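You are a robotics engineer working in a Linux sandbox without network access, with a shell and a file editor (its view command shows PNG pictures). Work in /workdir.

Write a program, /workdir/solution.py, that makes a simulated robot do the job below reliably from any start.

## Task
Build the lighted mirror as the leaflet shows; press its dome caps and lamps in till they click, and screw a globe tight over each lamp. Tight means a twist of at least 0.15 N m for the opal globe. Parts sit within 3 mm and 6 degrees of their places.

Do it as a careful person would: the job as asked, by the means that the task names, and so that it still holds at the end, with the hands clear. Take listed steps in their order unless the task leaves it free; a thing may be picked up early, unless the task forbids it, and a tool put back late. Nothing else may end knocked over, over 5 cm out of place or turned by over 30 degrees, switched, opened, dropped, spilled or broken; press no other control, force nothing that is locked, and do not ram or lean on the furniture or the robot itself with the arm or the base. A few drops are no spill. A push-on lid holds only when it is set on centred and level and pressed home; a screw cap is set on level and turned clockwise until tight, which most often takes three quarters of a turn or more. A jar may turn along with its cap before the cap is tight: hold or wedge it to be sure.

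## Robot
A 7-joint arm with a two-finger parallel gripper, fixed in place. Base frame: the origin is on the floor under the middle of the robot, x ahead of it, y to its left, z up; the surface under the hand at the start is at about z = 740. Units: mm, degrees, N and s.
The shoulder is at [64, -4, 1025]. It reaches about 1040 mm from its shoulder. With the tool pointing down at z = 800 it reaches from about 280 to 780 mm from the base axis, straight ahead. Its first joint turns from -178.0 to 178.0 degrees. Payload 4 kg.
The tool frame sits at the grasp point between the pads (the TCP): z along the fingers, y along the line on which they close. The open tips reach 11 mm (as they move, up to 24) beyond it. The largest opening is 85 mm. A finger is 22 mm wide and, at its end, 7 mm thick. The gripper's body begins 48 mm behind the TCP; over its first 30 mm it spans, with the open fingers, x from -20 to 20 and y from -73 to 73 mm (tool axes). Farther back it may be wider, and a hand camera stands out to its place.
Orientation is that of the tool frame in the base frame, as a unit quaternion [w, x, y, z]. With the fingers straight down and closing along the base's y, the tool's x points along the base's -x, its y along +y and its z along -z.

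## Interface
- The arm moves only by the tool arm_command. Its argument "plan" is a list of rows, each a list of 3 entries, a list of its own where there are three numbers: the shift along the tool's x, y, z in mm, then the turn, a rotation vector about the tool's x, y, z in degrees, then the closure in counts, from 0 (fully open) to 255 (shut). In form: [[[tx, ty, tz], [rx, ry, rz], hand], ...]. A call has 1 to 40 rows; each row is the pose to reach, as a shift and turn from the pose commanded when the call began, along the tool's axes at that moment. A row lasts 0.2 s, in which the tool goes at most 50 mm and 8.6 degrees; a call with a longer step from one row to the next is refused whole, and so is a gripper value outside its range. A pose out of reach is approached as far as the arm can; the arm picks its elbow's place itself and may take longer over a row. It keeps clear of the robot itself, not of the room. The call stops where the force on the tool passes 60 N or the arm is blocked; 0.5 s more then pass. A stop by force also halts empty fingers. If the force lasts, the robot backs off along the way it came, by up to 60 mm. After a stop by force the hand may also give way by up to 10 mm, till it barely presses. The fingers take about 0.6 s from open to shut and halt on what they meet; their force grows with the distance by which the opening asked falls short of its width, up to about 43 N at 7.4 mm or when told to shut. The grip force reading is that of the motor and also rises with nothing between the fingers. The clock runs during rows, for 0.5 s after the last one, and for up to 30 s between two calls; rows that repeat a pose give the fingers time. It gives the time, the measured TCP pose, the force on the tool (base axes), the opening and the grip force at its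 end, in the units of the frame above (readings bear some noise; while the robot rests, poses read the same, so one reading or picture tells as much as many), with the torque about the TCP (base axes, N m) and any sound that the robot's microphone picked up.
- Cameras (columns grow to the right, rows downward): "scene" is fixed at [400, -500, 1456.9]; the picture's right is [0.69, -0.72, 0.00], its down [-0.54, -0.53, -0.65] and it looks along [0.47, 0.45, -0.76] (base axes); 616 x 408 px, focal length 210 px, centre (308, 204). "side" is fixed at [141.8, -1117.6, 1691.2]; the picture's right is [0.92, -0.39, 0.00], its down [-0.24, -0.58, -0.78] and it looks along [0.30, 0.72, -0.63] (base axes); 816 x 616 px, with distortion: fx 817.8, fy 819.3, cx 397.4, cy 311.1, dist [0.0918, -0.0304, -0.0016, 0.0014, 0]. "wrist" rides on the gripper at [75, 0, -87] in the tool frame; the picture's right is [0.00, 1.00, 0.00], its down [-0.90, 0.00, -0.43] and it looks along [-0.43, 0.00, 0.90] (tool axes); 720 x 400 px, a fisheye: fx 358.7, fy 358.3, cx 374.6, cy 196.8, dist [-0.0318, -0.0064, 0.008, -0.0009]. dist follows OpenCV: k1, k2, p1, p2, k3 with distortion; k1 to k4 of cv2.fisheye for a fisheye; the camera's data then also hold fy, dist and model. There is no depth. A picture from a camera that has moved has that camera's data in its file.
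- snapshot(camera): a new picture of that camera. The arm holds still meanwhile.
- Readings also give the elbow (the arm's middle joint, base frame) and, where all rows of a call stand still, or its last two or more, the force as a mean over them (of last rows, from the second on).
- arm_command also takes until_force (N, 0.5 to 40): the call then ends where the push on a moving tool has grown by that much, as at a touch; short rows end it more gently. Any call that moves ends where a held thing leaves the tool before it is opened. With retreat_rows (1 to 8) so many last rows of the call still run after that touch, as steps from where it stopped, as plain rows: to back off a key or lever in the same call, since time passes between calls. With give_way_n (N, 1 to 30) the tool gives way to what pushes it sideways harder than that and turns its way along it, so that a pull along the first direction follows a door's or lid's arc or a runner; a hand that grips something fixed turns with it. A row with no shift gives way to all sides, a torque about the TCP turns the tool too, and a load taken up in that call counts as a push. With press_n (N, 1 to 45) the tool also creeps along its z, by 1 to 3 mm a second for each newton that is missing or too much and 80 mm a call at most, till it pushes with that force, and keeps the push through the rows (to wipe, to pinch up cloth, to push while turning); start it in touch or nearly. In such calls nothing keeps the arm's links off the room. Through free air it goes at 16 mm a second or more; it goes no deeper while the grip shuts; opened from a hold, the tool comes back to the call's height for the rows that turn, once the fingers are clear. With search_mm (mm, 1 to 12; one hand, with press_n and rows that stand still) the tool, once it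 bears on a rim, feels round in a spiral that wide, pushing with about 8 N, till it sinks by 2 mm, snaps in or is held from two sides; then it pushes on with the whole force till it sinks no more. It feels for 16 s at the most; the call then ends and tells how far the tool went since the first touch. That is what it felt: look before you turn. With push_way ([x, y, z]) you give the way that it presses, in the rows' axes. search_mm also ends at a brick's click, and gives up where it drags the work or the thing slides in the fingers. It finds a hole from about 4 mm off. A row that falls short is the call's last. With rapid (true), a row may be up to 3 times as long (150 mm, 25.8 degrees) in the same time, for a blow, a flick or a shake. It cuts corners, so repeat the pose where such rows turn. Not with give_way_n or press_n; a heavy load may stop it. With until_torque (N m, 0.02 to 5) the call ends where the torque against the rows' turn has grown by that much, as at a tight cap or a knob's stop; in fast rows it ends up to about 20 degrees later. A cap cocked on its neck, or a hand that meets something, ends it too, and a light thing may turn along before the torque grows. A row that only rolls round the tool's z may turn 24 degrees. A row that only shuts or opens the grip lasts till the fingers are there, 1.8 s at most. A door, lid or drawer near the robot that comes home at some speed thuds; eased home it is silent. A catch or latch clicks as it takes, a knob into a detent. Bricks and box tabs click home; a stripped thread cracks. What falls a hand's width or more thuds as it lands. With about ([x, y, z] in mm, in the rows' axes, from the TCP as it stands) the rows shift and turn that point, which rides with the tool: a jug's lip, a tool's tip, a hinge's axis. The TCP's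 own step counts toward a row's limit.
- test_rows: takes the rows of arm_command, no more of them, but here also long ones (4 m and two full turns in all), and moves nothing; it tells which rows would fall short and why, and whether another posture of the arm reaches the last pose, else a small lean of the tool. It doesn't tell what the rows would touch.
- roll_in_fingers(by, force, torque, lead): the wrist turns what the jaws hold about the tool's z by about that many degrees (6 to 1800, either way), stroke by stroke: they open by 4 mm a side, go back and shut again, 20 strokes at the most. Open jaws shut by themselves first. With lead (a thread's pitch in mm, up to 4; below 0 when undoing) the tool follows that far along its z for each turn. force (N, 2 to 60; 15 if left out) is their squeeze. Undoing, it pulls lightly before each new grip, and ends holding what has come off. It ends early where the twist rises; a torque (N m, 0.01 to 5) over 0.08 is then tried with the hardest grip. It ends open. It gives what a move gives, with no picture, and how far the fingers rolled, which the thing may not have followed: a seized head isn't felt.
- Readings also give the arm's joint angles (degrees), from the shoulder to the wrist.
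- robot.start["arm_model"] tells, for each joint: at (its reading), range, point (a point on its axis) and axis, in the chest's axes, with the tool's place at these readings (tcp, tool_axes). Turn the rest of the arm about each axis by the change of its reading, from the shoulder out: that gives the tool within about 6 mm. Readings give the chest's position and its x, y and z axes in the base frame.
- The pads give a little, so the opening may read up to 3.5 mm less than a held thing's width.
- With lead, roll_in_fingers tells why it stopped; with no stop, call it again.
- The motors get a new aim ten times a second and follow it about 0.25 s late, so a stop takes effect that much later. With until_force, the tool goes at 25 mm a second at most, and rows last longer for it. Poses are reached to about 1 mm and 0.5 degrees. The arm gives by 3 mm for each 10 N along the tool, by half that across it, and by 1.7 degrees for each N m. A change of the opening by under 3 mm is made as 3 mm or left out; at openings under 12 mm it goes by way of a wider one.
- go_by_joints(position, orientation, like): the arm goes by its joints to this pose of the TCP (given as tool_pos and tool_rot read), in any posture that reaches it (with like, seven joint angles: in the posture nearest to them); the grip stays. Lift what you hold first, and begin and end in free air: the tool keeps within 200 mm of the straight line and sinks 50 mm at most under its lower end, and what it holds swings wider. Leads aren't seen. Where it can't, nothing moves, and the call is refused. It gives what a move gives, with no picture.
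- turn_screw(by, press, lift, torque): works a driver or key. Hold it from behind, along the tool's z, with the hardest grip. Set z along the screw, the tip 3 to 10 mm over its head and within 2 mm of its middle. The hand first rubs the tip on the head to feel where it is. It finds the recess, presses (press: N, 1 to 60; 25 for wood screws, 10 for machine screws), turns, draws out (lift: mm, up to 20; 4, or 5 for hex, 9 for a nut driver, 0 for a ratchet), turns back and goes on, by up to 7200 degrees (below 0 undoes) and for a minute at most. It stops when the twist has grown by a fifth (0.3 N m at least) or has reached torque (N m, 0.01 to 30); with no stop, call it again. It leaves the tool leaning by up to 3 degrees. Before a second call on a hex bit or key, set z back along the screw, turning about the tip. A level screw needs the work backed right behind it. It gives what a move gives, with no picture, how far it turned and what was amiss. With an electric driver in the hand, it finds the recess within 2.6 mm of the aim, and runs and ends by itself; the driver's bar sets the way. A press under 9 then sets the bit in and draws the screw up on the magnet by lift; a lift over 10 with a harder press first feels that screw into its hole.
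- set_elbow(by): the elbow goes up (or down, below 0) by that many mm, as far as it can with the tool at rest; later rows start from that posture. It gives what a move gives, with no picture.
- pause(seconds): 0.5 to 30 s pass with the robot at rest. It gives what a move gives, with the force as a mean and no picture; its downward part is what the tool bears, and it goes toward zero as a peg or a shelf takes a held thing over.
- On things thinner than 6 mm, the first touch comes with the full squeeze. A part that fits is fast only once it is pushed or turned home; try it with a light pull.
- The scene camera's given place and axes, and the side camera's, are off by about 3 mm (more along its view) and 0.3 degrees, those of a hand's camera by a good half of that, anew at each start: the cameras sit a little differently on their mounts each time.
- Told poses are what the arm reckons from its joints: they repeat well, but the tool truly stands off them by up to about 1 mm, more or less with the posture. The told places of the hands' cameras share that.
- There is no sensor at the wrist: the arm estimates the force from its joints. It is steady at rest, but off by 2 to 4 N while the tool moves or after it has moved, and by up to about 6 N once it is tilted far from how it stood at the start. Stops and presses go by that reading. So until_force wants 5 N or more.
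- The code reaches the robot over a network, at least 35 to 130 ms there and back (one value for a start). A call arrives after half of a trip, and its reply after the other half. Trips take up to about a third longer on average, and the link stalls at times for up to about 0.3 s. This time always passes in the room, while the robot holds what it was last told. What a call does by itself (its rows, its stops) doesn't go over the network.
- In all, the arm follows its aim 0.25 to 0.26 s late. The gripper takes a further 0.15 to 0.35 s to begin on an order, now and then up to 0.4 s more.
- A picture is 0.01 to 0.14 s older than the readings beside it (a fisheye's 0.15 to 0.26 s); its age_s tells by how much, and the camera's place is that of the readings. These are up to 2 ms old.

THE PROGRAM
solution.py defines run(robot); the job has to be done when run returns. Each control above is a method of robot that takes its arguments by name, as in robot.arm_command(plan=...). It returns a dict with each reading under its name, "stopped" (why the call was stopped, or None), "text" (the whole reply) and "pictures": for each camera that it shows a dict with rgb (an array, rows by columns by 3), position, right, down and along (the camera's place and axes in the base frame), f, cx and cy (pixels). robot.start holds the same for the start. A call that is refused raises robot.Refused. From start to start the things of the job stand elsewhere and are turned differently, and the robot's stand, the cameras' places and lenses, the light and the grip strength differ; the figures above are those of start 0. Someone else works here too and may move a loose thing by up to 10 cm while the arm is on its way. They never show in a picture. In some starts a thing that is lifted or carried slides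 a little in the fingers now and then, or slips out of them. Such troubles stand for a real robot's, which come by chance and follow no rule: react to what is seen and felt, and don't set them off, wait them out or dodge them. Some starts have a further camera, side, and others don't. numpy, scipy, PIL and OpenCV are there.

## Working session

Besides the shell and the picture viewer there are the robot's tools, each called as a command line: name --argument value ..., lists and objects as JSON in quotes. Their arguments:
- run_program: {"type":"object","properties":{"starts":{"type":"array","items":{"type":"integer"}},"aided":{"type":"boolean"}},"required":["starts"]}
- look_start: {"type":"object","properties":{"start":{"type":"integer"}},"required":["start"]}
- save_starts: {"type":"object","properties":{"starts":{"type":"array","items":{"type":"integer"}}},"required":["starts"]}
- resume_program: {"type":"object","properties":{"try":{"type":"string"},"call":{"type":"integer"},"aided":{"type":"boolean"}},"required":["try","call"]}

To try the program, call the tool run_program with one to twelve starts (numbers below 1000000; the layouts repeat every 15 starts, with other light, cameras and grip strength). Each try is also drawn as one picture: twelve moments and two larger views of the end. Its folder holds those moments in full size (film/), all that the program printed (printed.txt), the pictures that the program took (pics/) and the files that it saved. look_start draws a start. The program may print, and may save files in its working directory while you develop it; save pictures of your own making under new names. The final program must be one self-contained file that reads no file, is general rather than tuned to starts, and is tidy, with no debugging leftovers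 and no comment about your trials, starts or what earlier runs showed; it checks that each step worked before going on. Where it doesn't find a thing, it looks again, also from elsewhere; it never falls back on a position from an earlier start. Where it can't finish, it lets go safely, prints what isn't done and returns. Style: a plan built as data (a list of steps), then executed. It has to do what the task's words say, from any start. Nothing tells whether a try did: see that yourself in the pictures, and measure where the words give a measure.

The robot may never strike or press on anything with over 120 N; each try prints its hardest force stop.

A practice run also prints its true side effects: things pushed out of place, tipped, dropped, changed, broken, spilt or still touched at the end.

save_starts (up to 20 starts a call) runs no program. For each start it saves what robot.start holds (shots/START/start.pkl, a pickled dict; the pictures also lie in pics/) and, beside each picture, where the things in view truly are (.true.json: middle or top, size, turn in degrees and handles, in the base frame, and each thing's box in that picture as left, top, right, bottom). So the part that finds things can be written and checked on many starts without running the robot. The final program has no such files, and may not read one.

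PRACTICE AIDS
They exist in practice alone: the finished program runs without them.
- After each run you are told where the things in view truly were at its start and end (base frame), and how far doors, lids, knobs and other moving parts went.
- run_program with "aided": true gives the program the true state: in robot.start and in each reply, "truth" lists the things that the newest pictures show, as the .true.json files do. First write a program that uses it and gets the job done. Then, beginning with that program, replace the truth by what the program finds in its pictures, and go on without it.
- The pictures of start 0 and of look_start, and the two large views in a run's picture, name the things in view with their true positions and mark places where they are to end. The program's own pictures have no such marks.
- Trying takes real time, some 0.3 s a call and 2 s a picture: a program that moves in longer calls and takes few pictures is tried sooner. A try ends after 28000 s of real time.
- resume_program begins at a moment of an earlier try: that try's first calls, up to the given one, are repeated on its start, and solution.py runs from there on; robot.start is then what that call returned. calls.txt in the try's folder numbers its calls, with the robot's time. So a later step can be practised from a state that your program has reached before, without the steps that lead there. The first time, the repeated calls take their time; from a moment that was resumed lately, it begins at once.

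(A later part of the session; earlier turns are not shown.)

```bash
cd /workdir && cat src/60_job.py
```

```text
# ---------------------------------------------------------------- the job

COUNTS = {CAP: len(PINS), LAMP: len(SOCKETS), GLOBE: len(SOCKETS)}
ATTEMPTS = 6


class Builder:
    def __init__(self, robot):
        self.arm = Arm(robot)
        self.table = self.planner = self.hold = self.pane_source = None
        self.surveys = 0

    def travel(self, goal, *then):
        """Goes to goal over everything, in a posture from which the poses in then can be reached too."""
        arm = self.arm
        corners = self.planner.route(goal, self.hold)
        if arm.awkward or not arm.reaches(*corners, *then):
            self.straighten()
            corners = self.planner.route(goal, self.hold)
            if not arm.reaches(*corners, *then):
                raise Trouble("a pose is out of reach")
        arm.move(*corners)

    def straighten(self):
        """Takes the arm back to its plain posture, high over the near edge of the table."""
        arm = self.arm
        side = bearing(arm.aim[:3, 3] - arm.shoulder)
        point = arm.shoulder * [1, 1, 0] + apply(rot_z(side), (440, 0, self.table.chart.level + 260))
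        lifted = raised(arm.aim, max(self.table.chart.level + 150 - arm.aim[2, 3], 0))
        arm.follow(arm.path(arm.aim, arm.eased(lifted, FULL_SPAN - 20)))
        drawn_in = arm.eased(shift(*point - lifted[:3, 3]) @ lifted, FULL_SPAN - 20)
        if arm.reaches(drawn_in):
            arm.follow(arm.path(arm.aim, drawn_in))
        arm.go_by_joints(shift(*point) @ hand_turn(side, 10))

    # -- looking

    def find_frame(self):
        """Looks round the robot until the frame is in sight."""
        arm, views = self.arm, []
        first = bearing(arm.pose[:3, 3] - arm.shoulder)
        arm.closure = 0
        for side in sorted(range(-90, 91, 30), key=lambda side: abs(side - first / 3)):
            point = arm.shoulder * [1, 1, 0] + apply(rot_z(side), (480, 0, TABLE_GUESS))
            arm.go_by_joints(arm.aimed(point, 440, side, 25))
            arm.stay()
            views.append(arm.look())
            try:
                arm.camera.wood = wood_colour(views)
            except Trouble:
                continue
            frame = spot_frame([View(arm.camera, v.rgb, v.tool, v.width) for v in views], arm.shoulder)
            if frame is not None:
                self.table = Table(frame)
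                self.planner = Planner(arm, self.table)
                return
        raise Trouble("the frame is nowhere to be seen")

    def survey(self):
        """Takes pictures of the whole table, each time from other places, and reads them."""
        arm, table, views = self.arm, self.table, []
        dx, dy = ((0, 0), (30, 70), (-30, -70), (-20, 110))[self.surveys % 4]
        arm.closure = 0
        for row, (x, pitch) in enumerate(((-230, 10), (-20, 25), (170, 40))):
            for y in (340, 0, -340)[::(-1) ** row]:
                point = apply(table.chart.origin, (x + dx, y + dy, 0))
                poses = [arm.aimed(point, 400, bearing(point - arm.shoulder), p) for p in range(pitch, 70, 5)]
                pose = next((p for p in poses if arm.strain(p) < 0.7), poses[-1])
                if self.surveys:
                    self.travel(pose)
                else:
                    arm.move(pose)
                if abs(arm.joints[2]) > 35 and not views:
                    arm.go_by_joints(pose)
                views.append(arm.look())
        if not self.surveys:
            calibrate(views)
            arm.camera.wood = wood_colour(views)
        self.surveys += 1
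        table.read(views, {kind: count - sum(k is kind for k, _ in table.seated) for kind, count in COUNTS.items()})

    def inspect(self, part):
        """Measures a loose part from close by."""
        views = []
        self.arm.closure = 0
        for pose in self.planner.viewpoints(part.centre, self.table.relief(part)):
            self.travel(pose)
            views.append(self.arm.look())
        seen = self.table.measure_again(part, views)
        if seen.likeness < 0.5:
            raise Trouble(f"the {part.kind.name} is not where it was")
        part.pose, part.likeness = self.table.grounded(seen), seen.likeness

    def look_at_hold(self):
        """Corrects the held part's pose by a picture."""
        view, hold = self.arm.look(), self.hold
        part = Part(hold.kind, view.tool @ hold.pose)
        if hold.kind.give:
            seen = refine(view, part, part.axes(view.tool[:3, 1]), hold.kind.give)
            if seen.likeness > 0.5:
                hold.pose = inverse(view.tool) @ seen.pose

    def check_hold(self):
        if abs(self.arm.width - self.hold.width) > 5:
            raise Trouble("what the hand held has slipped out")

    # -- taking and putting down

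    def choose(self, kind):
        """The part of this kind that is easiest to take, or else another part that is in the way of one."""
        table, planner = self.table, self.planner
        parts = [part for part in table.loose if part.kind is kind]
        if not parts:
            raise Trouble(f"no {kind.name} in sight")
        costs = [planner.grasp(part, table.relief(part)).cost - part.likeness for part in parts]
        if min(costs) < math.inf:
            return parts[int(np.argmin(costs))]
        for other in sorted(table.loose, key=lambda other: min(norm(other.centre - p.centre) for p in parts)):
            if planner.grasp(other, table.relief(other), to_use=False).cost < math.inf:
                return other
        return parts[0]

    def take(self, part, to_use):
        """Grips a loose part and lifts it."""
        arm, kind = self.arm, part.kind
        self.inspect(part)
        grasp = self.planner.grasp(part, self.table.relief(part), to_use)
        if grasp.tool is None:
            raise Trouble(f"no room for the fingers round the {kind.name}")
        arm.closure = closure_for(grasp.opening)
        self.travel(raised(grasp.tool, 50 if kind is GLOBE else 40), grasp.tool)
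        view = self.table.uncluttered([arm.look()], part.centre)[0]
        seen = refine(view, part, shift(*part.centre), (3, 3, 0, 0, 0, 0))
        if seen.likeness < 0.35 or norm(seen.centre - part.centre) > 6:
            raise Trouble(f"the {kind.name} is not where it was")
        tool = shift(*seen.centre - part.centre) @ grasp.tool
        arm.move(raised(tool, 30))
        if arm.lower(tool, 0) > 4.5:
            raise Trouble(f"the fingers met something beside the {kind.name}")
        if arm.stopped:
            arm.rise(1.3)
        self.hold = grasp.hold
        self.hold.pose[[0, 2], 3] = (inverse(arm.pose) @ seen.pose)[[0, 2], 3]
        arm.shut()
        self.check_hold()
        self.table.loose.remove(part)
        arm.rise(45)
        self.check_hold()
        self.look_at_hold()

    def put_down(self, to_use):
        """Sets the held part on a free place of the table."""
        arm, kind = self.arm, self.hold.kind
        place = self.planner.resting_place(self.hold, to_use, arm.aim[:3, 3])
        self.travel(raised(place.tool, 30), place.tool)
        arm.lower(place.tool, 6)
        arm.rise(0.6)
        self.let_go(14)
        part = Part(kind, place.tool @ place.hold.pose)
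        self.table.loose.append(part)
        arm.rise(50)
        return part

    def let_go(self, gap):
        width, self.hold = self.hold.width, None
        self.arm.open(width + gap)

    def fetch(self, kind):
        """Ends with a part of this kind in the hand, held so that it can be put in."""
        part = None
        for _ in range(7):
            part = part or self.choose(kind)
            self.take(part, part.kind is kind)
            if part.kind is not kind:
                part = None
                self.put_down(to_use=False)
            elif self.hold.ready and self.planner.seating(self.hold, self.table.relief()).tool is not None:
                return
            else:
                part = self.put_down(to_use=True)
        raise Trouble(f"could not get a good hold of a {kind.name}")

    # -- putting in

    def present(self):
        """Brings the held part just over a free pin or socket. Gives that place and the tool's pose when it is home."""
        arm, table, hold = self.arm, self.table, self.hold
        for _ in range(3):
            seating = self.planner.seating(hold, table.relief()) if hold.ready else NO_CHOICE
            if seating.tool is None:
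                break
            self.travel(raised(seating.tool, hold.kind.hover), seating.tool)
            self.check_hold()
            frame = self.follow_frame(arm.look())
            at, spin = seating.place
            seat = levelled(frame @ flat_pose(*at, SEAT_HEIGHT, spin))
            tool = seat @ inverse(hold.pose)
            change = inverse(seating.tool) @ tool
            if norm(change[:3, 3]) < 4 and norm(turn_of(change)) < 6:
                arm.move(raised(tool, hold.kind.hover - 8), step=10)
                tool = shift(*(tool[:3, 3] - arm.pose[:3, 3]) * [0.5, 0.5, 0]) @ tool
                return (hold.kind, at), flat_pose(*at, SEAT_HEIGHT, spin), tool
        raise Trouble(f"the {hold.kind.name} does not sit right in the hand")

    def engage(self, tool, entry):
        """Lowers the held thing onto its pin or into its socket. Gives its height over its seat."""
        arm = self.arm
        height = arm.lower(tool, 2, gently=entry + 4)
        for width in (3, 5):
            if height < entry - 3:
                break
            arm.search(10, width)
            height = arm.pose[2, 3] - tool[2, 3]
            if norm(arm.pose[:2, 3] - tool[:2, 3]) > 6:
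                raise Trouble("the hand has slid off the place")
        return height

    def press_in(self, kind):
        """A cap or lamp: onto its place, and pressed until it clicks."""
        arm = self.arm
        self.fetch(kind)
        place, seat, tool = self.present()
        clicks = arm.clicks
        if self.engage(tool, kind.entry) > kind.entry - 2 and arm.clicks == clicks:
            raise Trouble(f"the {kind.name} does not go in")
        for force in (26, 38):
            if arm.clicks == clicks:
                arm.press(force)
        if arm.clicks == clicks:
            raise Trouble(f"the {kind.name} did not click")
        self.let_go(9)
        self.table.seated[place] = seat
        arm.rise(45)

    def screw_on(self, kind):
        """A globe: over a lamp, and turned clockwise until it is tight."""
        arm = self.arm
        self.fetch(kind)
        place, seat, tool = self.present()
        if arm.lower(raised(tool, kind.entry), 6) > 4:
            raise Trouble("the globe does not go over the lamp")
        axis = (tool @ self.hold.pose)[:3, 3]
        turned = 0
        while turned < THREAD_ANGLE + 800:
            angle = self.twist(axis, arm.joints[6] + 140)
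            turned += angle
            if arm.stopped and self.twist(axis, 40) < 25:
                break
            arm.open(self.hold.width + 9)
            arm.rise(1)
            arm.roll(arm.joints[6] - 140)
            arm.shut()
        else:
            raise Trouble("the globe does not get tight")
        if turned < THREAD_ANGLE - 300:
            raise Trouble("the globe jams")
        self.let_go(9)
        self.table.seated[place] = seat
        arm.rise(45)

    def twist(self, axis, angle):
        """Turns the held globe clockwise along its thread, with a light push, until it resists. Gives the angle."""
        arm, start, before = self.arm, self.arm.aim, self.arm.joints[6]
        poses = [raised(turned_at(start, rot_z(-a), axis), -1 - THREAD_PITCH * a / 360)
                 for a in np.linspace(0, angle, math.ceil(angle / 8.2) + 1)[1:]]
        if not arm.follow(poses, rest=1, until_torque=0.3) and "torque" not in arm.stopped:
            raise Trouble(f"the arm {arm.stopped}")
        rolled = before - arm.joints[6]
        return rolled + wrap(bearing(start[:3, 0]) - bearing(arm.pose[:3, 0]) - rolled)

    def lay_pane(self, _):
        """The pane: by its boss onto the frame's four pins, the boss toward the switch."""
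        arm, table = self.arm, self.table
        seat = shift(0, 0, FRAME_TOP)
        grip = min((shift(BOSS_AT, 0, 28) @ hand_turn(heading) for heading in (90, -90)),
                   key=lambda grip: arm.strain(np.array([table.pane @ grip, table.frame @ seat @ grip])).max())
        arm.closure = 0
        self.travel(raised(table.frame @ seat @ grip, 65))
        self.follow_frame(arm.look())
        self.take_pane(grip)
        target = table.frame @ seat
        self.travel(raised(target @ inverse(self.hold.pose), 30))
        self.check_hold()
        view = arm.look()
        pane, fit = table.fit_pane([view], view.tool @ self.hold.pose)
        if fit < 0.3:
            raise Trouble("the pane has shifted in the hand")
        tool = target @ inverse(pane) @ view.tool
        arm.move(raised(tool, 20), step=8)
        self.engage(tool, PIN_TOP - FRAME_TOP)
        if not arm.stopped and arm.pose[2, 3] > tool[2, 3] + 1:
            arm.lower(tool, 2)
        if arm.pose[2, 3] > tool[2, 3] + 5:
            raise Trouble("the pane does not go onto the pins")
        self.let_go(16)
        table.pane, table.pane_home = target, True
        arm.closure = 0
        arm.rise(70)
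        view = arm.look()
        self.follow_frame(view)
        pane, fit = table.fit_pane([view], table.pane)
        off = inverse(table.pane) @ pane
        if fit < 0.3 or norm(off[:3, 3]) > 3 or norm(turn_of(off)) > 2:
            table.pane_home = False
            raise Trouble("the pane does not lie in its place")

    def take_pane(self, grip):
        arm, table = self.arm, self.table
        self.travel(raised(table.pane @ grip, 60), table.pane @ grip)
        pane, fit = table.fit_pane([arm.look()], table.pane)
        if fit < 0.4:
            raise Trouble("the pane is not where it was")
        self.pane_source = pane @ grip
        arm.closure = closure_for(2 * BOSS_RADIUS + 16)
        arm.move(raised(self.pane_source, 28))
        if arm.lower(self.pane_source, 0) > 4:
            raise Trouble("the fingers met something over the pane")
        self.hold = Hold(None, inverse(grip), 2 * BOSS_RADIUS)
        self.hold.pose[2, 3] = (inverse(arm.pose) @ pane)[2, 3]
        arm.shut()
        self.check_hold()
        table.pane = None
        arm.rise(30, step=8)

    def follow_frame(self, view):
        """Corrects the frame's place by a close picture."""
        held = [] if self.hold is None else [apply(view.tool, self.hold.points)]
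        frame, fit = self.table.fit_frame([view], held)
        if fit < 0.35:
            raise Trouble("the frame is not where it was")
        self.table.move_frame(frame)
        return frame

    # -- carrying out steps

    def recover(self):
        """Frees the hand after a failure."""
        arm = self.arm
        if self.hold is None or abs(arm.width - self.hold.width) > 5:
            self.hold = None
            arm.open(arm.width + 8)
            arm.rise(50)
        elif self.hold.kind is None:
            arm.rise(25)
            self.travel(raised(self.pane_source, 30))
            arm.lower(self.pane_source, 8)
            self.let_go(16)
            arm.rise(50)
        else:
            arm.rise(40)
            self.put_down(to_use=True)

    def carry_out(self, action, kind):
        """Does one step, looking at the whole table anew after each failure."""
        for attempt in range(ATTEMPTS):
            try:
                if self.table is None:
                    self.find_frame()
                if attempt or not self.surveys:
                    self.survey()
                self.planner.whim = 0.8 * max(attempt - 1, 0)
                action(self, kind)
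                return True
            except (Trouble, self.arm.robot.Refused) as trouble:
                print(f"Trouble: {trouble}.")
            for _ in range(3):
                try:
                    self.recover()
                    break
                except (Trouble, self.arm.robot.Refused) as trouble:
                    print(f"Trouble: {trouble}.")
        return False


PLAN = ([("lay the pane on the pins", Builder.lay_pane, None)]
        + [(f"press in dome cap {n + 1}", Builder.press_in, CAP) for n in range(COUNTS[CAP])]
        + [(f"press in lamp {n + 1}", Builder.press_in, LAMP) for n in range(COUNTS[LAMP])]
        + [(f"screw on globe {n + 1}", Builder.screw_on, GLOBE) for n in range(COUNTS[GLOBE])])


def run(robot):
    builder = Builder(robot)
    for number, (_, action, kind) in enumerate(PLAN):
        if not builder.carry_out(action, kind):
            print("Not done: " + "; ".join(name for name, _, _ in PLAN[number:]) + ".")
            return
    builder.arm.rise(100)
    print("The mirror is built.")
```

```bash
cd /workdir && cat src/20_camera.py src/25_fitting.py src/30_things.py
```

```text
# ---------------------------------------------------------------- the hand's camera

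class Camera:
    """What all pictures share: the lens, the camera's place on the hand, and the colour of the wood."""

    def __init__(self, picture, tool):
        u, _, vt = np.linalg.svd(np.column_stack([picture[k] for k in ("right", "down", "along")]))
        told = shift(*picture["position"])
        told[:3, :3] = u @ vt
        self.mount = inverse(tool) @ told
        self.focal = np.array([picture["f"], picture["fy"]])
        self.centre = np.array([picture["cx"], picture["cy"]])
        self.distortion = picture["dist"]
        self.wood = np.ones(2, np.float32)


class View:
    """A fisheye picture with the place of the hand that took it."""

    def __init__(self, camera, rgb, tool, width):
        self.camera, self.rgb, self.tool, self.width = camera, np.ascontiguousarray(rgb), tool, width
        self.mirror = None      # the height of the mirror under the thing looked at

    @property
    def pose(self):
        return self.tool @ self.camera.mount

    @property
    def eye(self):
        return self.pose[:3, 3]

    def project(self, points):
        pose, k = self.pose, self.camera.distortion
        local = (np.asarray(points, float) - pose[:3, 3]) @ pose[:3, :3]
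        radius = np.hypot(local[..., 0], local[..., 1]) + 1e-9
        angle = np.arctan2(radius, local[..., 2])
        square = np.minimum(angle, 1.3) ** 2
        bent = angle * (1 + square * (k[0] + square * (k[1] + square * (k[2] + square * k[3]))))
        return local[..., :2] * (bent / radius)[..., None] * self.camera.focal + self.camera.centre

    @cached_property
    def colour(self):
        """Red and blue over green: shade and exposure drop out."""
        smooth = cv2.GaussianBlur(self.rgb.astype(np.float32), (0, 0), 0.6) + 4
        return smooth[..., ::2] / smooth[..., 1:2]

    @cached_property
    def tint(self):
        """How much more red and blue than the wood each pixel holds."""
        return self.colour / self.camera.wood - 1

    @cached_property
    def light(self):
        """How bright each pixel is beside the rest of the picture."""
        green = self.rgb[..., 1].astype(np.float32)
        return green / np.percentile(green[self.clear > 0], 60)

    @cached_property
    def clear(self):
        """1 where the picture shows the room, 0 on the fingers and outside the lens."""
        height, width = self.rgb.shape[:2]
        rows, columns = np.mgrid[:height, :width]
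        (cx, cy), focal = self.camera.centre, self.camera.focal[0]
        mask = ((np.hypot(columns - cx, rows - cy) < LENS_RADIUS * focal) & (rows < cy + PALM_ROW * focal))
        mask = mask.astype(np.uint8)
        for piece in finger_pieces(self.width):
            self.paint(mask, apply(self.tool, piece), 0, margin=2)
        mask[[0, 1, -2, -1]] = mask[:, [0, 1, -2, -1]] = 0
        return mask

    def paint(self, image, points, value, margin=0):
        """Fills the outline of a convex body."""
        hull = np.round(cv2.convexHull(self.project(points).astype(np.float32))).astype(np.int32)
        cv2.fillConvexPoly(image, hull, value)
        if margin:
            cv2.polylines(image, [hull], True, value, 2 * margin)

    def without(self, bodies):
        """This view with the outlines of convex bodies left out."""
        view = copy.copy(self)
        view.tint, view.clear = self.tint, self.clear.copy()
        for body in bodies:
            self.paint(view.clear, body, 0, margin=2)
        return view

    def on_mirror(self, glass):
        """This view for a thing that lies on the glass, whose dim grey then counts as plain ground."""
        view, inside = copy.copy(self), np.zeros_like(self.clear)
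        self.paint(inside, glass, 1)
        dim = inside * np.clip((1.0 - self.light) / 0.2, 0, 1) * (self.tint[..., 1] > 0)
        view.tint, view.mirror = self.tint * (1 - dim[..., None]), glass[:, 2].max()
        return view

    def at(self, image, points):
        """What an image of this view's size holds where the points appear."""
        return sample(image, self.project(points)[None])[0]


def sample(image, pixels):
    """The image at pixels (rows by columns by 2), 0 outside it."""
    return cv2.remap(image, pixels.astype(np.float32), None, cv2.INTER_LINEAR)


def wood_colour(views):
    """The commonest warm colour of these pictures."""
    colours = np.concatenate([v.colour[(v.clear > 0) & (v.rgb[..., 1] > 50)][::7] for v in views])
    colours = colours[colours[:, 0] - colours[:, 1] > 0.25]
    if len(colours) < 500:
        raise Trouble("no table in sight")
    wood = np.median(colours, 0)
    return np.median(colours[np.abs(colours - wood).max(1) < 0.1], 0)
# ---------------------------------------------------------------- fitting shapes to pictures

RED, GREEN, BLUE = 0, 1, 2


@dataclass
class Edged:
    """A convex piece whose outline shows as a step in one colour: inside brighter (1), darker (-1) or either (0)."""
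    points: np.ndarray
    channel: int
    sign: int
    straight: bool = True
    of_hand: bool = False


def outline(view, points, straight):
    """Points on the outline of a convex body under the camera, and its outward direction in the picture."""
    rays = points - view.eye
    corners = points[cv2.convexHull((rays[:, :2] / -rays[:, 2:]).astype(np.float32), returnPoints=False)[:, 0]]
    sides = np.roll(corners, -1, 0) - corners
    lengths = np.linalg.norm(sides, axis=1)
    spacing = norm(rays.mean(0)) / 150
    counts = np.maximum(1, np.round(lengths / spacing).astype(int)) if straight else (lengths < 5).astype(int)
    side = np.repeat(np.arange(len(corners)), counts)
    share = np.concatenate([(np.arange(n) + 0.5) / max(n, 1) for n in counts])
    marks = corners[side] + sides[side] * share[:, None]
    along = view.project(marks + 0.01 * sides[side]) - view.project(marks)
    return marks, along[:, ::-1] * [-1, 1] / (np.linalg.norm(along, axis=1, keepdims=True) + 1e-12)


def find_edges(view, piece, pose, reach):
    """Looks across the outline for its step. Gives the marks that found one, where, their normals, and how many looked."""
    marks, normals = outline(view, apply(pose, piece.points), piece.straight)
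    offsets = np.arange(-reach - 2, reach + 2.1, 0.5)
    pixels = view.project(marks)[:, None] + offsets[:, None] * normals[:, None]
    seen = (sample(view.clear, pixels).min(1) > 0) | piece.of_hand
    profile = sample(view.rgb[..., piece.channel].astype(np.float32), pixels)
    step = -ndimage.gaussian_filter1d(profile, 1.6, order=1) / (np.median(profile, 1, keepdims=True) + 20)
    step = step * piece.sign if piece.sign else np.abs(step)
    best = (step * (1 - 0.4 * (offsets / offsets[-1]) ** 2))[:, 2:-2].argmax(1) + 2
    before, peak, after = (step[np.arange(len(marks)), best + i] for i in (-1, 0, 1))
    good = seen & (peak > 0.018) & (peak >= before) & (peak >= after)
    offset = offsets[best] + 0.25 * (after - before) / np.maximum(2 * peak - before - after, 1e-9)
    found = view.project(marks) + offset[:, None] * normals
    return apply(inverse(pose), marks[good]), found[good], normals[good], int(seen.sum())


def fit_edges(views, pieces, guess, slack, reaches=(6, 3, 2)):
    """The pose that lays the pieces' outlines on the pictures, and the share of outline that then fits.

    slack tells how far the thing may be from the guess, along and about its own axes.
    """
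    six = np.zeros(6)
    for reach in reaches:
        edges = []
        for view in views:
            marks, found, normals, looked = zip(*(find_edges(view, p, guess @ nudge(six), reach) for p in pieces))
            edges.append((view, np.concatenate(marks), np.concatenate(found), np.concatenate(normals), sum(looked)))

        def misses(values):
            pose = guess @ nudge(values)
            return np.concatenate([((view.project(apply(pose, marks)) - found) * normals).sum(1)
                                   for view, marks, found, normals, _ in edges])

        def costs(values):
            miss = misses(values)
            return np.concatenate([miss / np.sqrt(1 + (3 * miss / reach) ** 2), values / slack])

        six = least_squares(costs, six, x_scale=slack, max_nfev=12).x
    return guess @ nudge(six), np.sum(np.abs(misses(six)) < 1) / max(sum(e[4] for e in edges), 60)


def calibrate(views):
    """Corrects the camera's place on the hand from where the pads appear; in the mean picture only they stand out."""
    first = views[0]
    view = View(first.camera, np.mean([v.rgb for v in views], 0).astype(np.uint8), first.tool, first.width)
    pieces = [Edged(pad, RED, -1, of_hand=True) for pad in pads(view.width)]
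    guesses = [view.tool @ shift(x, y, z) for x in (-2, 2) for y in (-3, 0, 3) for z in (-5, 0, 5)]
    pose, fit = max((fit_edges([view], pieces, guess, np.array([3, 3, 3, 0.02, 0.02, 0.02]), (10, 6, 3, 2))
                     for guess in guesses), key=lambda result: result[1])
    if fit < 0.4:
        raise Trouble("the camera does not show the fingers")
    view.camera.mount = shift(*(inverse(pose) @ view.tool)[:3, 3]) @ view.camera.mount


@dataclass
class Painted:
    """A small thing as it looks: convex pieces in one tint, with flat marks (corners, normal) in yellow."""
    pieces: list
    tint: tuple
    marks: list = ()
    shiny: bool = False


class Patch:
    """The piece of a picture round a point, to be compared with drawings of a small thing."""

    FINE = 4

    def __init__(self, view, shape, point, radius):
        self.view, self.shape = view, shape
        half = math.ceil(radius * view.camera.focal[0] / norm(point - view.eye))
        self.size = 2 * half
        self.corner = np.round(view.project(point)) - half
        pixels = np.dstack(np.meshgrid(np.arange(self.size), np.arange(self.size))) + self.corner
        self.clear = sample(view.clear, pixels)[..., None].astype(np.float32)
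        self.tint = sample(view.tint, pixels)
        if shape.shiny:
            self.tint = self.metal(sample(view.rgb[..., GREEN], pixels) > 235)[..., None] * np.float32(shape.tint)
        # What is unlike the wood may be another thing, so leaving it uncovered costs only so much.
        strength = np.linalg.norm(self.tint, axis=-1, keepdims=True)
        self.behind = self.tint * np.maximum(1 - 0.15 / (strength + 1e-6), 0)

    def metal(self, glare):
        """How much of each pixel is yellow metal: less blue than the ground, or a gleam within that."""
        blue = self.tint[..., 1]
        rim = np.hypot(*(np.mgrid[:self.size, :self.size] - self.size / 2)) > 0.35 * self.size
        metal = np.clip((np.clip(np.percentile(blue[rim], 30), -0.08, 0.2) - blue - 0.12) / 0.18, 0, 1)
        metal[glare & (blue < 0.25)] = 1
        solid = cv2.morphologyEx((metal > 0.5).astype(np.uint8), cv2.MORPH_OPEN, np.ones((2, 2), np.uint8))
        solid = ndimage.binary_fill_holes(cv2.morphologyEx(solid, cv2.MORPH_CLOSE, disc(max(1, self.size // 14))))
        metal = np.maximum(metal, cv2.erode(solid.astype(np.uint8), disc(1)))
        return cv2.GaussianBlur(metal.astype(np.float32), (0, 0), 0.6)

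    def draw(self, pose):
        """How much of each pixel the thing covers, and how much its marks do."""
        def fill(points, value):
            pixels = ((self.view.project(apply(image, points)) - self.corner + 0.5) * self.FINE - 0.5) * 16
            cv2.fillConvexPoly(canvas, cv2.convexHull(np.round(pixels).astype(np.int32)), value, shift=4)

        canvas = np.zeros((self.size * self.FINE, self.size * self.FINE, 2), np.uint8)
        images = [pose]
        if self.view.mirror is not None:
            images.insert(0, shift(0, 0, 2 * self.view.mirror) @ np.diag([1, 1, -1, 1]) @ pose)
        for image in images:
            eye = apply(inverse(image), self.view.eye)
            for piece in self.shape.pieces:
                fill(piece, (255, 0))
            for corners, normal in self.shape.marks:
                if np.dot(eye - corners[0], normal) > 0:
                    fill(corners, (255, 255))
        cover = cv2.resize(canvas, (self.size, self.size), interpolation=cv2.INTER_AREA).astype(np.float32) / 255
        cover = cv2.GaussianBlur(cover, (0, 0), 0.9)
        return cover[..., :1], cover[..., 1:]

    def surroundings(self, pose):
        """The tint behind the thing, carried in from just outside its outline."""
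        hidden = ndimage.binary_dilation(self.draw(pose)[0][..., 0] > 0.3, iterations=4) | (self.clear[..., 0] == 0)
        nearest = ndimage.distance_transform_edt(hidden, return_distances=False, return_indices=True)
        return self.tint[nearest[0], nearest[1]]

    def misses(self, pose, blur):
        cover, marks = self.draw(pose)
        drawn = (1 - cover) * self.behind + (cover - marks) * np.float32(self.shape.tint) + marks * np.float32(YELLOW)
        return cv2.GaussianBlur((drawn - self.tint) * self.clear, (0, 0), blur).ravel()

    def likeness(self, pose):
        """The share of the drawing that the picture bears out, less the share of its border that looks the same."""
        cover, clear = self.draw(pose)[0][..., 0], self.clear[..., 0] > 0
        inside = clear & (cover > 0.8)
        border = clear & (cover < 0.02) & ndimage.binary_dilation(cover > 0.02, iterations=3)
        limit = 0.07 + 0.25 * abs(self.shape.tint[1])
        fits = np.linalg.norm(self.misses(pose, 0.7).reshape(self.size, self.size, 2), axis=-1) < limit
        same = np.linalg.norm(self.tint - self.shape.tint, axis=-1) < limit
        return (fits & inside).sum() / max(inside.sum(), 40) - 0.6 * (same & border).sum() / max(border.sum(), 1)


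def misfit(patches, pose, blur):
    return sum(float(np.sum(patch.misses(pose, blur) ** 2)) for patch in patches)


def fit_drawing(patches, guess, axes, slack, blurs):
    """The pose at which the drawings match the patches best; one step is taken at each blur.

    slack tells how far the thing may be from the guess, along and about the given axes.
    """
    six, slack, inner = np.zeros(6), np.asarray(slack, float), inverse(axes) @ guess
    free = np.flatnonzero(slack)
    for blur in blurs:
        def misses(values):
            return np.concatenate([patch.misses(axes @ nudge(values) @ inner, blur) for patch in patches])

        steps = np.array([0.3, 0.3, 0.3, 1.5, 1.5, 2.5]) * max(1, blur / 1.5)
        slopes = np.column_stack([(misses(six + step) - misses(six - step)) / (2 * step.sum())
                                  for step in np.diag(steps)[free]])
        pull = 0.3 / slack[free] ** 2
        six[free] -= np.linalg.solve(slopes.T @ slopes + np.diag(pull), slopes.T @ misses(six) + pull * six[free])
    return axes @ nudge(six) @ inner
# ---------------------------------------------------------------- the things of the job

FRAME_BODY = Edged(np.vstack([slab(np.subtract(FRAME_HALF, inset), z) for inset, z in
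                              ((4, 0), (1.2, 1.2), (0, 4), (0, 18), (1.2, 20.8), (4, FRAME_TOP))]), BLUE, 1)
FRAME_PANEL = Edged(slab(PANEL_HALF, FRAME_TOP), BLUE, -1)
FRAME_RINGS = [Edged(turned_shape((16.1, FRAME_TOP), (16.1, 24.2), (8, SOCKET_TOP), count=48) + (*at, 0), BLUE, -1,
                     straight=False) for at in SOCKETS]
PANE_GLASS = Edged(slab(PANE_HALF, 0, PANE_THICK), RED, 0)
PANE_BOSS = turned_shape((BOSS_RADIUS, 0), (BOSS_RADIUS, BOSS_TOP)) + (BOSS_AT, 0, 0)
PANE_POINTS = dotted([PANE_GLASS.points], 8)
BOARD_EDGE = Edged(slab(BOARD_HALF, BOARD_TOP), RED, 1)
RACK_BODY = Edged(slab(RACK_HALF, BOARD_TOP, RACK_TOP), BLUE, 1)


@dataclass(eq=False)
class Kind:
    """A kind of small part. Its axes: z from the middle of its foot toward its top."""
    name: str
    look: Painted
    middle: float       # height of its middle over the foot
    radius: float       # of a ball round the middle that holds it
    contacts: np.ndarray  # where pads can bear on it from the side
    rests: tuple        # tilts at which it lies still, the handiest first
    pitches: tuple      # range of the hand's pitch in which it can be put in
    spins: int          # in how many ways round it goes in
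    entry: float        # how far above its seat it first meets the pin or socket
    bare: float         # how much of it, from the foot up, the fingers must leave free
    hover: float        # how far above its seat it is clear to move sideways
    give: tuple         # how far gripping may move it, along and about its axes (y is the line of closing)

    @cached_property
    def points(self):
        return np.vstack(self.look.pieces)

    def lying(self, centre, heading, tilt):
        """The pose with the middle at centre and the top leaning away from heading."""
        return flat_pose(*centre, heading) @ rot_y(-tilt) @ shift(0, 0, -self.middle)


def on_axis(low, high):
    return np.array([(0, 0, z) for z in np.linspace(low, high, 17)])


CAP = Kind("dome cap",
           Painted([turned_shape((7.9, 0), (7.9, 5), (7.5, 9), (6, 11.5), (3.5, 13.2), (1, 14))], GOLD, shiny=True),
           middle=7.0, radius=11.0, contacts=on_axis(1, 9), rests=(0, 90, 180), pitches=(-16, 16), spins=24,
           entry=8.0, bare=2.2, hover=22.0, give=())
LAMP = Kind("capsule lamp",
            Painted([turned_shape((7.12, 10), (7.12, 29.6), (5, 31.7)), box((-6.05, 6.05), (-2.7, 2.7), (0, 10))], WHITE,
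                    [(apply(rot_z(a), box((7.12,), (-1.63, 1.63), (z - 1.86, z + 1.86))), rot_z(a)[:3, 0])
                     for a in range(0, 360, 60) for z in (14.6, 20.1, 25.6)]),
            middle=17.0, radius=18.0, contacts=on_axis(12, 29), rests=(90,), pitches=(-46, -15), spins=2,
            entry=8.0, bare=9.0, hover=24.0, give=(0, 0, 3, 0, 0, 30))
GLOBE = Kind("opal globe",
             Painted([turned_shape(*[(21.5 * math.sin(a), 24.5 + 21.5 * math.cos(a))
                                     for a in np.radians(np.arange(0, 141, 10))], count=36),
                      turned_shape((12.5, 0), (12.5, 9))], WHITE),
             middle=24.5, radius=27.5, contacts=box((-5, 0, 5), (-5, 0, 5), (18.5, 24.5, 30.5)), rests=(0, 67),
             pitches=(-3, 3), spins=24, entry=7.0, bare=9.0, hover=46.0, give=())


@dataclass(eq=False)
class Part:
    kind: Kind
    pose: np.ndarray
    likeness: float = 1.0

    @property
    def centre(self):
        return apply(self.pose, (0, 0, self.kind.middle))

    @property
    def points(self):
        return apply(self.pose, self.kind.points)

    @property
    def bulk(self):
        """Flat-topped bodies that cover it. Low parts count as higher, so that no finger is planned onto one."""
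        if self.kind is not GLOBE:
            return [self.points + 6 * UP]
        return [np.vstack([self.points[:, :2].T, np.full(len(self.points), self.centre[2] + 10)]).T] + [
            turned_shape(ring) + self.centre for ring in ((19.5, 16), (15, 22))]

    @property
    def tilt(self):
        return angle_between(self.pose[:3, 2], UP)

    def axes(self, side=None):
        """Axes at the middle with z along the part, and y toward side or else level."""
        z = self.pose[:3, 2]
        if side is None:
            side = np.cross(UP, z) if abs(z[2]) < 0.99 else self.pose[:3, 1]
        x = np.cross(side, z) / norm(np.cross(side, z))
        axes = shift(*self.centre)
        axes[:3, :3] = np.column_stack([x, np.cross(z, x), z])
        return axes

    def overlaps(self, other):
        return norm(self.centre - other.centre) < 0.36 * (self.kind.radius + other.kind.radius)


def hole_evidence(views, pose):
    """Over 0 where a cap's dark hole shows at the foot of this pose, below 0 where it should and doesn't."""
    evidence = 0
    for view in views:
        if angle_between(view.eye - pose[:3, 3], -pose[:3, 2]) < 60:
            hole, face = (view.at(view.rgb[..., RED], apply(pose, turned_shape((r, 0)))) for r in (1.0, 5.3))
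            evidence += 1 if np.median(hole) < 0.65 * np.percentile(face, 30) else -1
    return np.sign(evidence)


def refine(view, part, axes, slack):
    """Fits a part whose pose is nearly known; slack is along and about the given axes."""
    kind = part.kind
    patch = Patch(view, kind.look, part.centre, kind.radius + 10)
    rolls = (0, -20, 20, -40, 40) if slack[5] > 20 else (0,)
    pose = min((fit_drawing([patch], part.pose @ rot_z(roll), axes, slack, (4, 3, 2, 1.2, 0.8)) for roll in rolls),
               key=lambda pose: misfit([patch], pose, 0.7) + 0.002 * norm(turn_of(inverse(pose) @ part.pose)))
    patch.behind = patch.surroundings(pose)
    pose = fit_drawing([patch], pose, axes, np.minimum(slack, (1, 1, 1, 2, 2, 5)), (1.2, 0.8))
    return Part(kind, pose, patch.likeness(pose))


def outline_misfit(patches, part):
    """The misfit of a part's outline alone: in each picture it may shift and change its size."""
    total = 0
    for patch in patches:
        axes = shift(*part.centre) @ swing(UP, patch.view.eye - part.centre)
        total += misfit([patch], fit_drawing([patch], part.pose, axes, (3, 3, 40, 0, 0, 0), (1.2, 0.8)), 0.7)
    return total


def measure(kind, views, centre):
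    """Finds how a part lies near centre by trying the ways in which it can."""
    patches = [Patch(view, kind.look, centre, kind.radius + 12) for view in views]

    def best(poses, count, blur):
        return sorted(poses, key=lambda pose: misfit(patches, pose, blur))[:count]

    def fitted(pose, blurs):
        lies = abs(pose[2, 2]) < 0.9
        slack = 4, 6, 6, 20 * lies, (6 if kind is LAMP else 0) * lies, 30 * (kind is LAMP)
        return fit_drawing(patches, pose, Part(kind, pose).axes(), slack, blurs)

    def cost(pose):
        if kind is CAP:
            bias = 0.3 ** hole_evidence(views, pose) * (1 if pose[2, 2] > 0.9 else 1.6)
            return outline_misfit(patches, Part(kind, pose)) * bias
        return misfit(patches, pose, 0.7) * (1 if pose[2, 2] > 0.9 else 1.1)

    poses = []
    for tilt in kind.rests:
        if poses:
            centre = Part(kind, poses[0]).centre
        slides = (-8, 0, 8) if kind is LAMP else (0,)
        guesses = [kind.lying(centre, heading, tilt) @ shift(0, 0, slide)
                   for heading in (range(0, 360, 20) if tilt % 180 else [0]) for slide in slides]
        if poses and kind is CAP:
            poses += sorted(guesses, key=cost)[:2]
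        else:
            poses += [fitted(pose, (4, 4, 3, 2, 1.5)) for pose in best(guesses, 3, 1.5 if poses else 4)]
    if kind is LAMP:
        poses = best([pose @ flip @ rot_z(roll) for pose in poses for roll in range(0, 180, 15)
                      for flip in (np.eye(4), shift(0, 0, 41) @ rot_x(180))], 4, 1.5)
    pose = min((fitted(pose, (2, 1.2, 0.7, 0.7)) for pose in poses), key=cost)
    return Part(kind, pose, float(np.mean([patch.likeness(pose) for patch in patches])))
```

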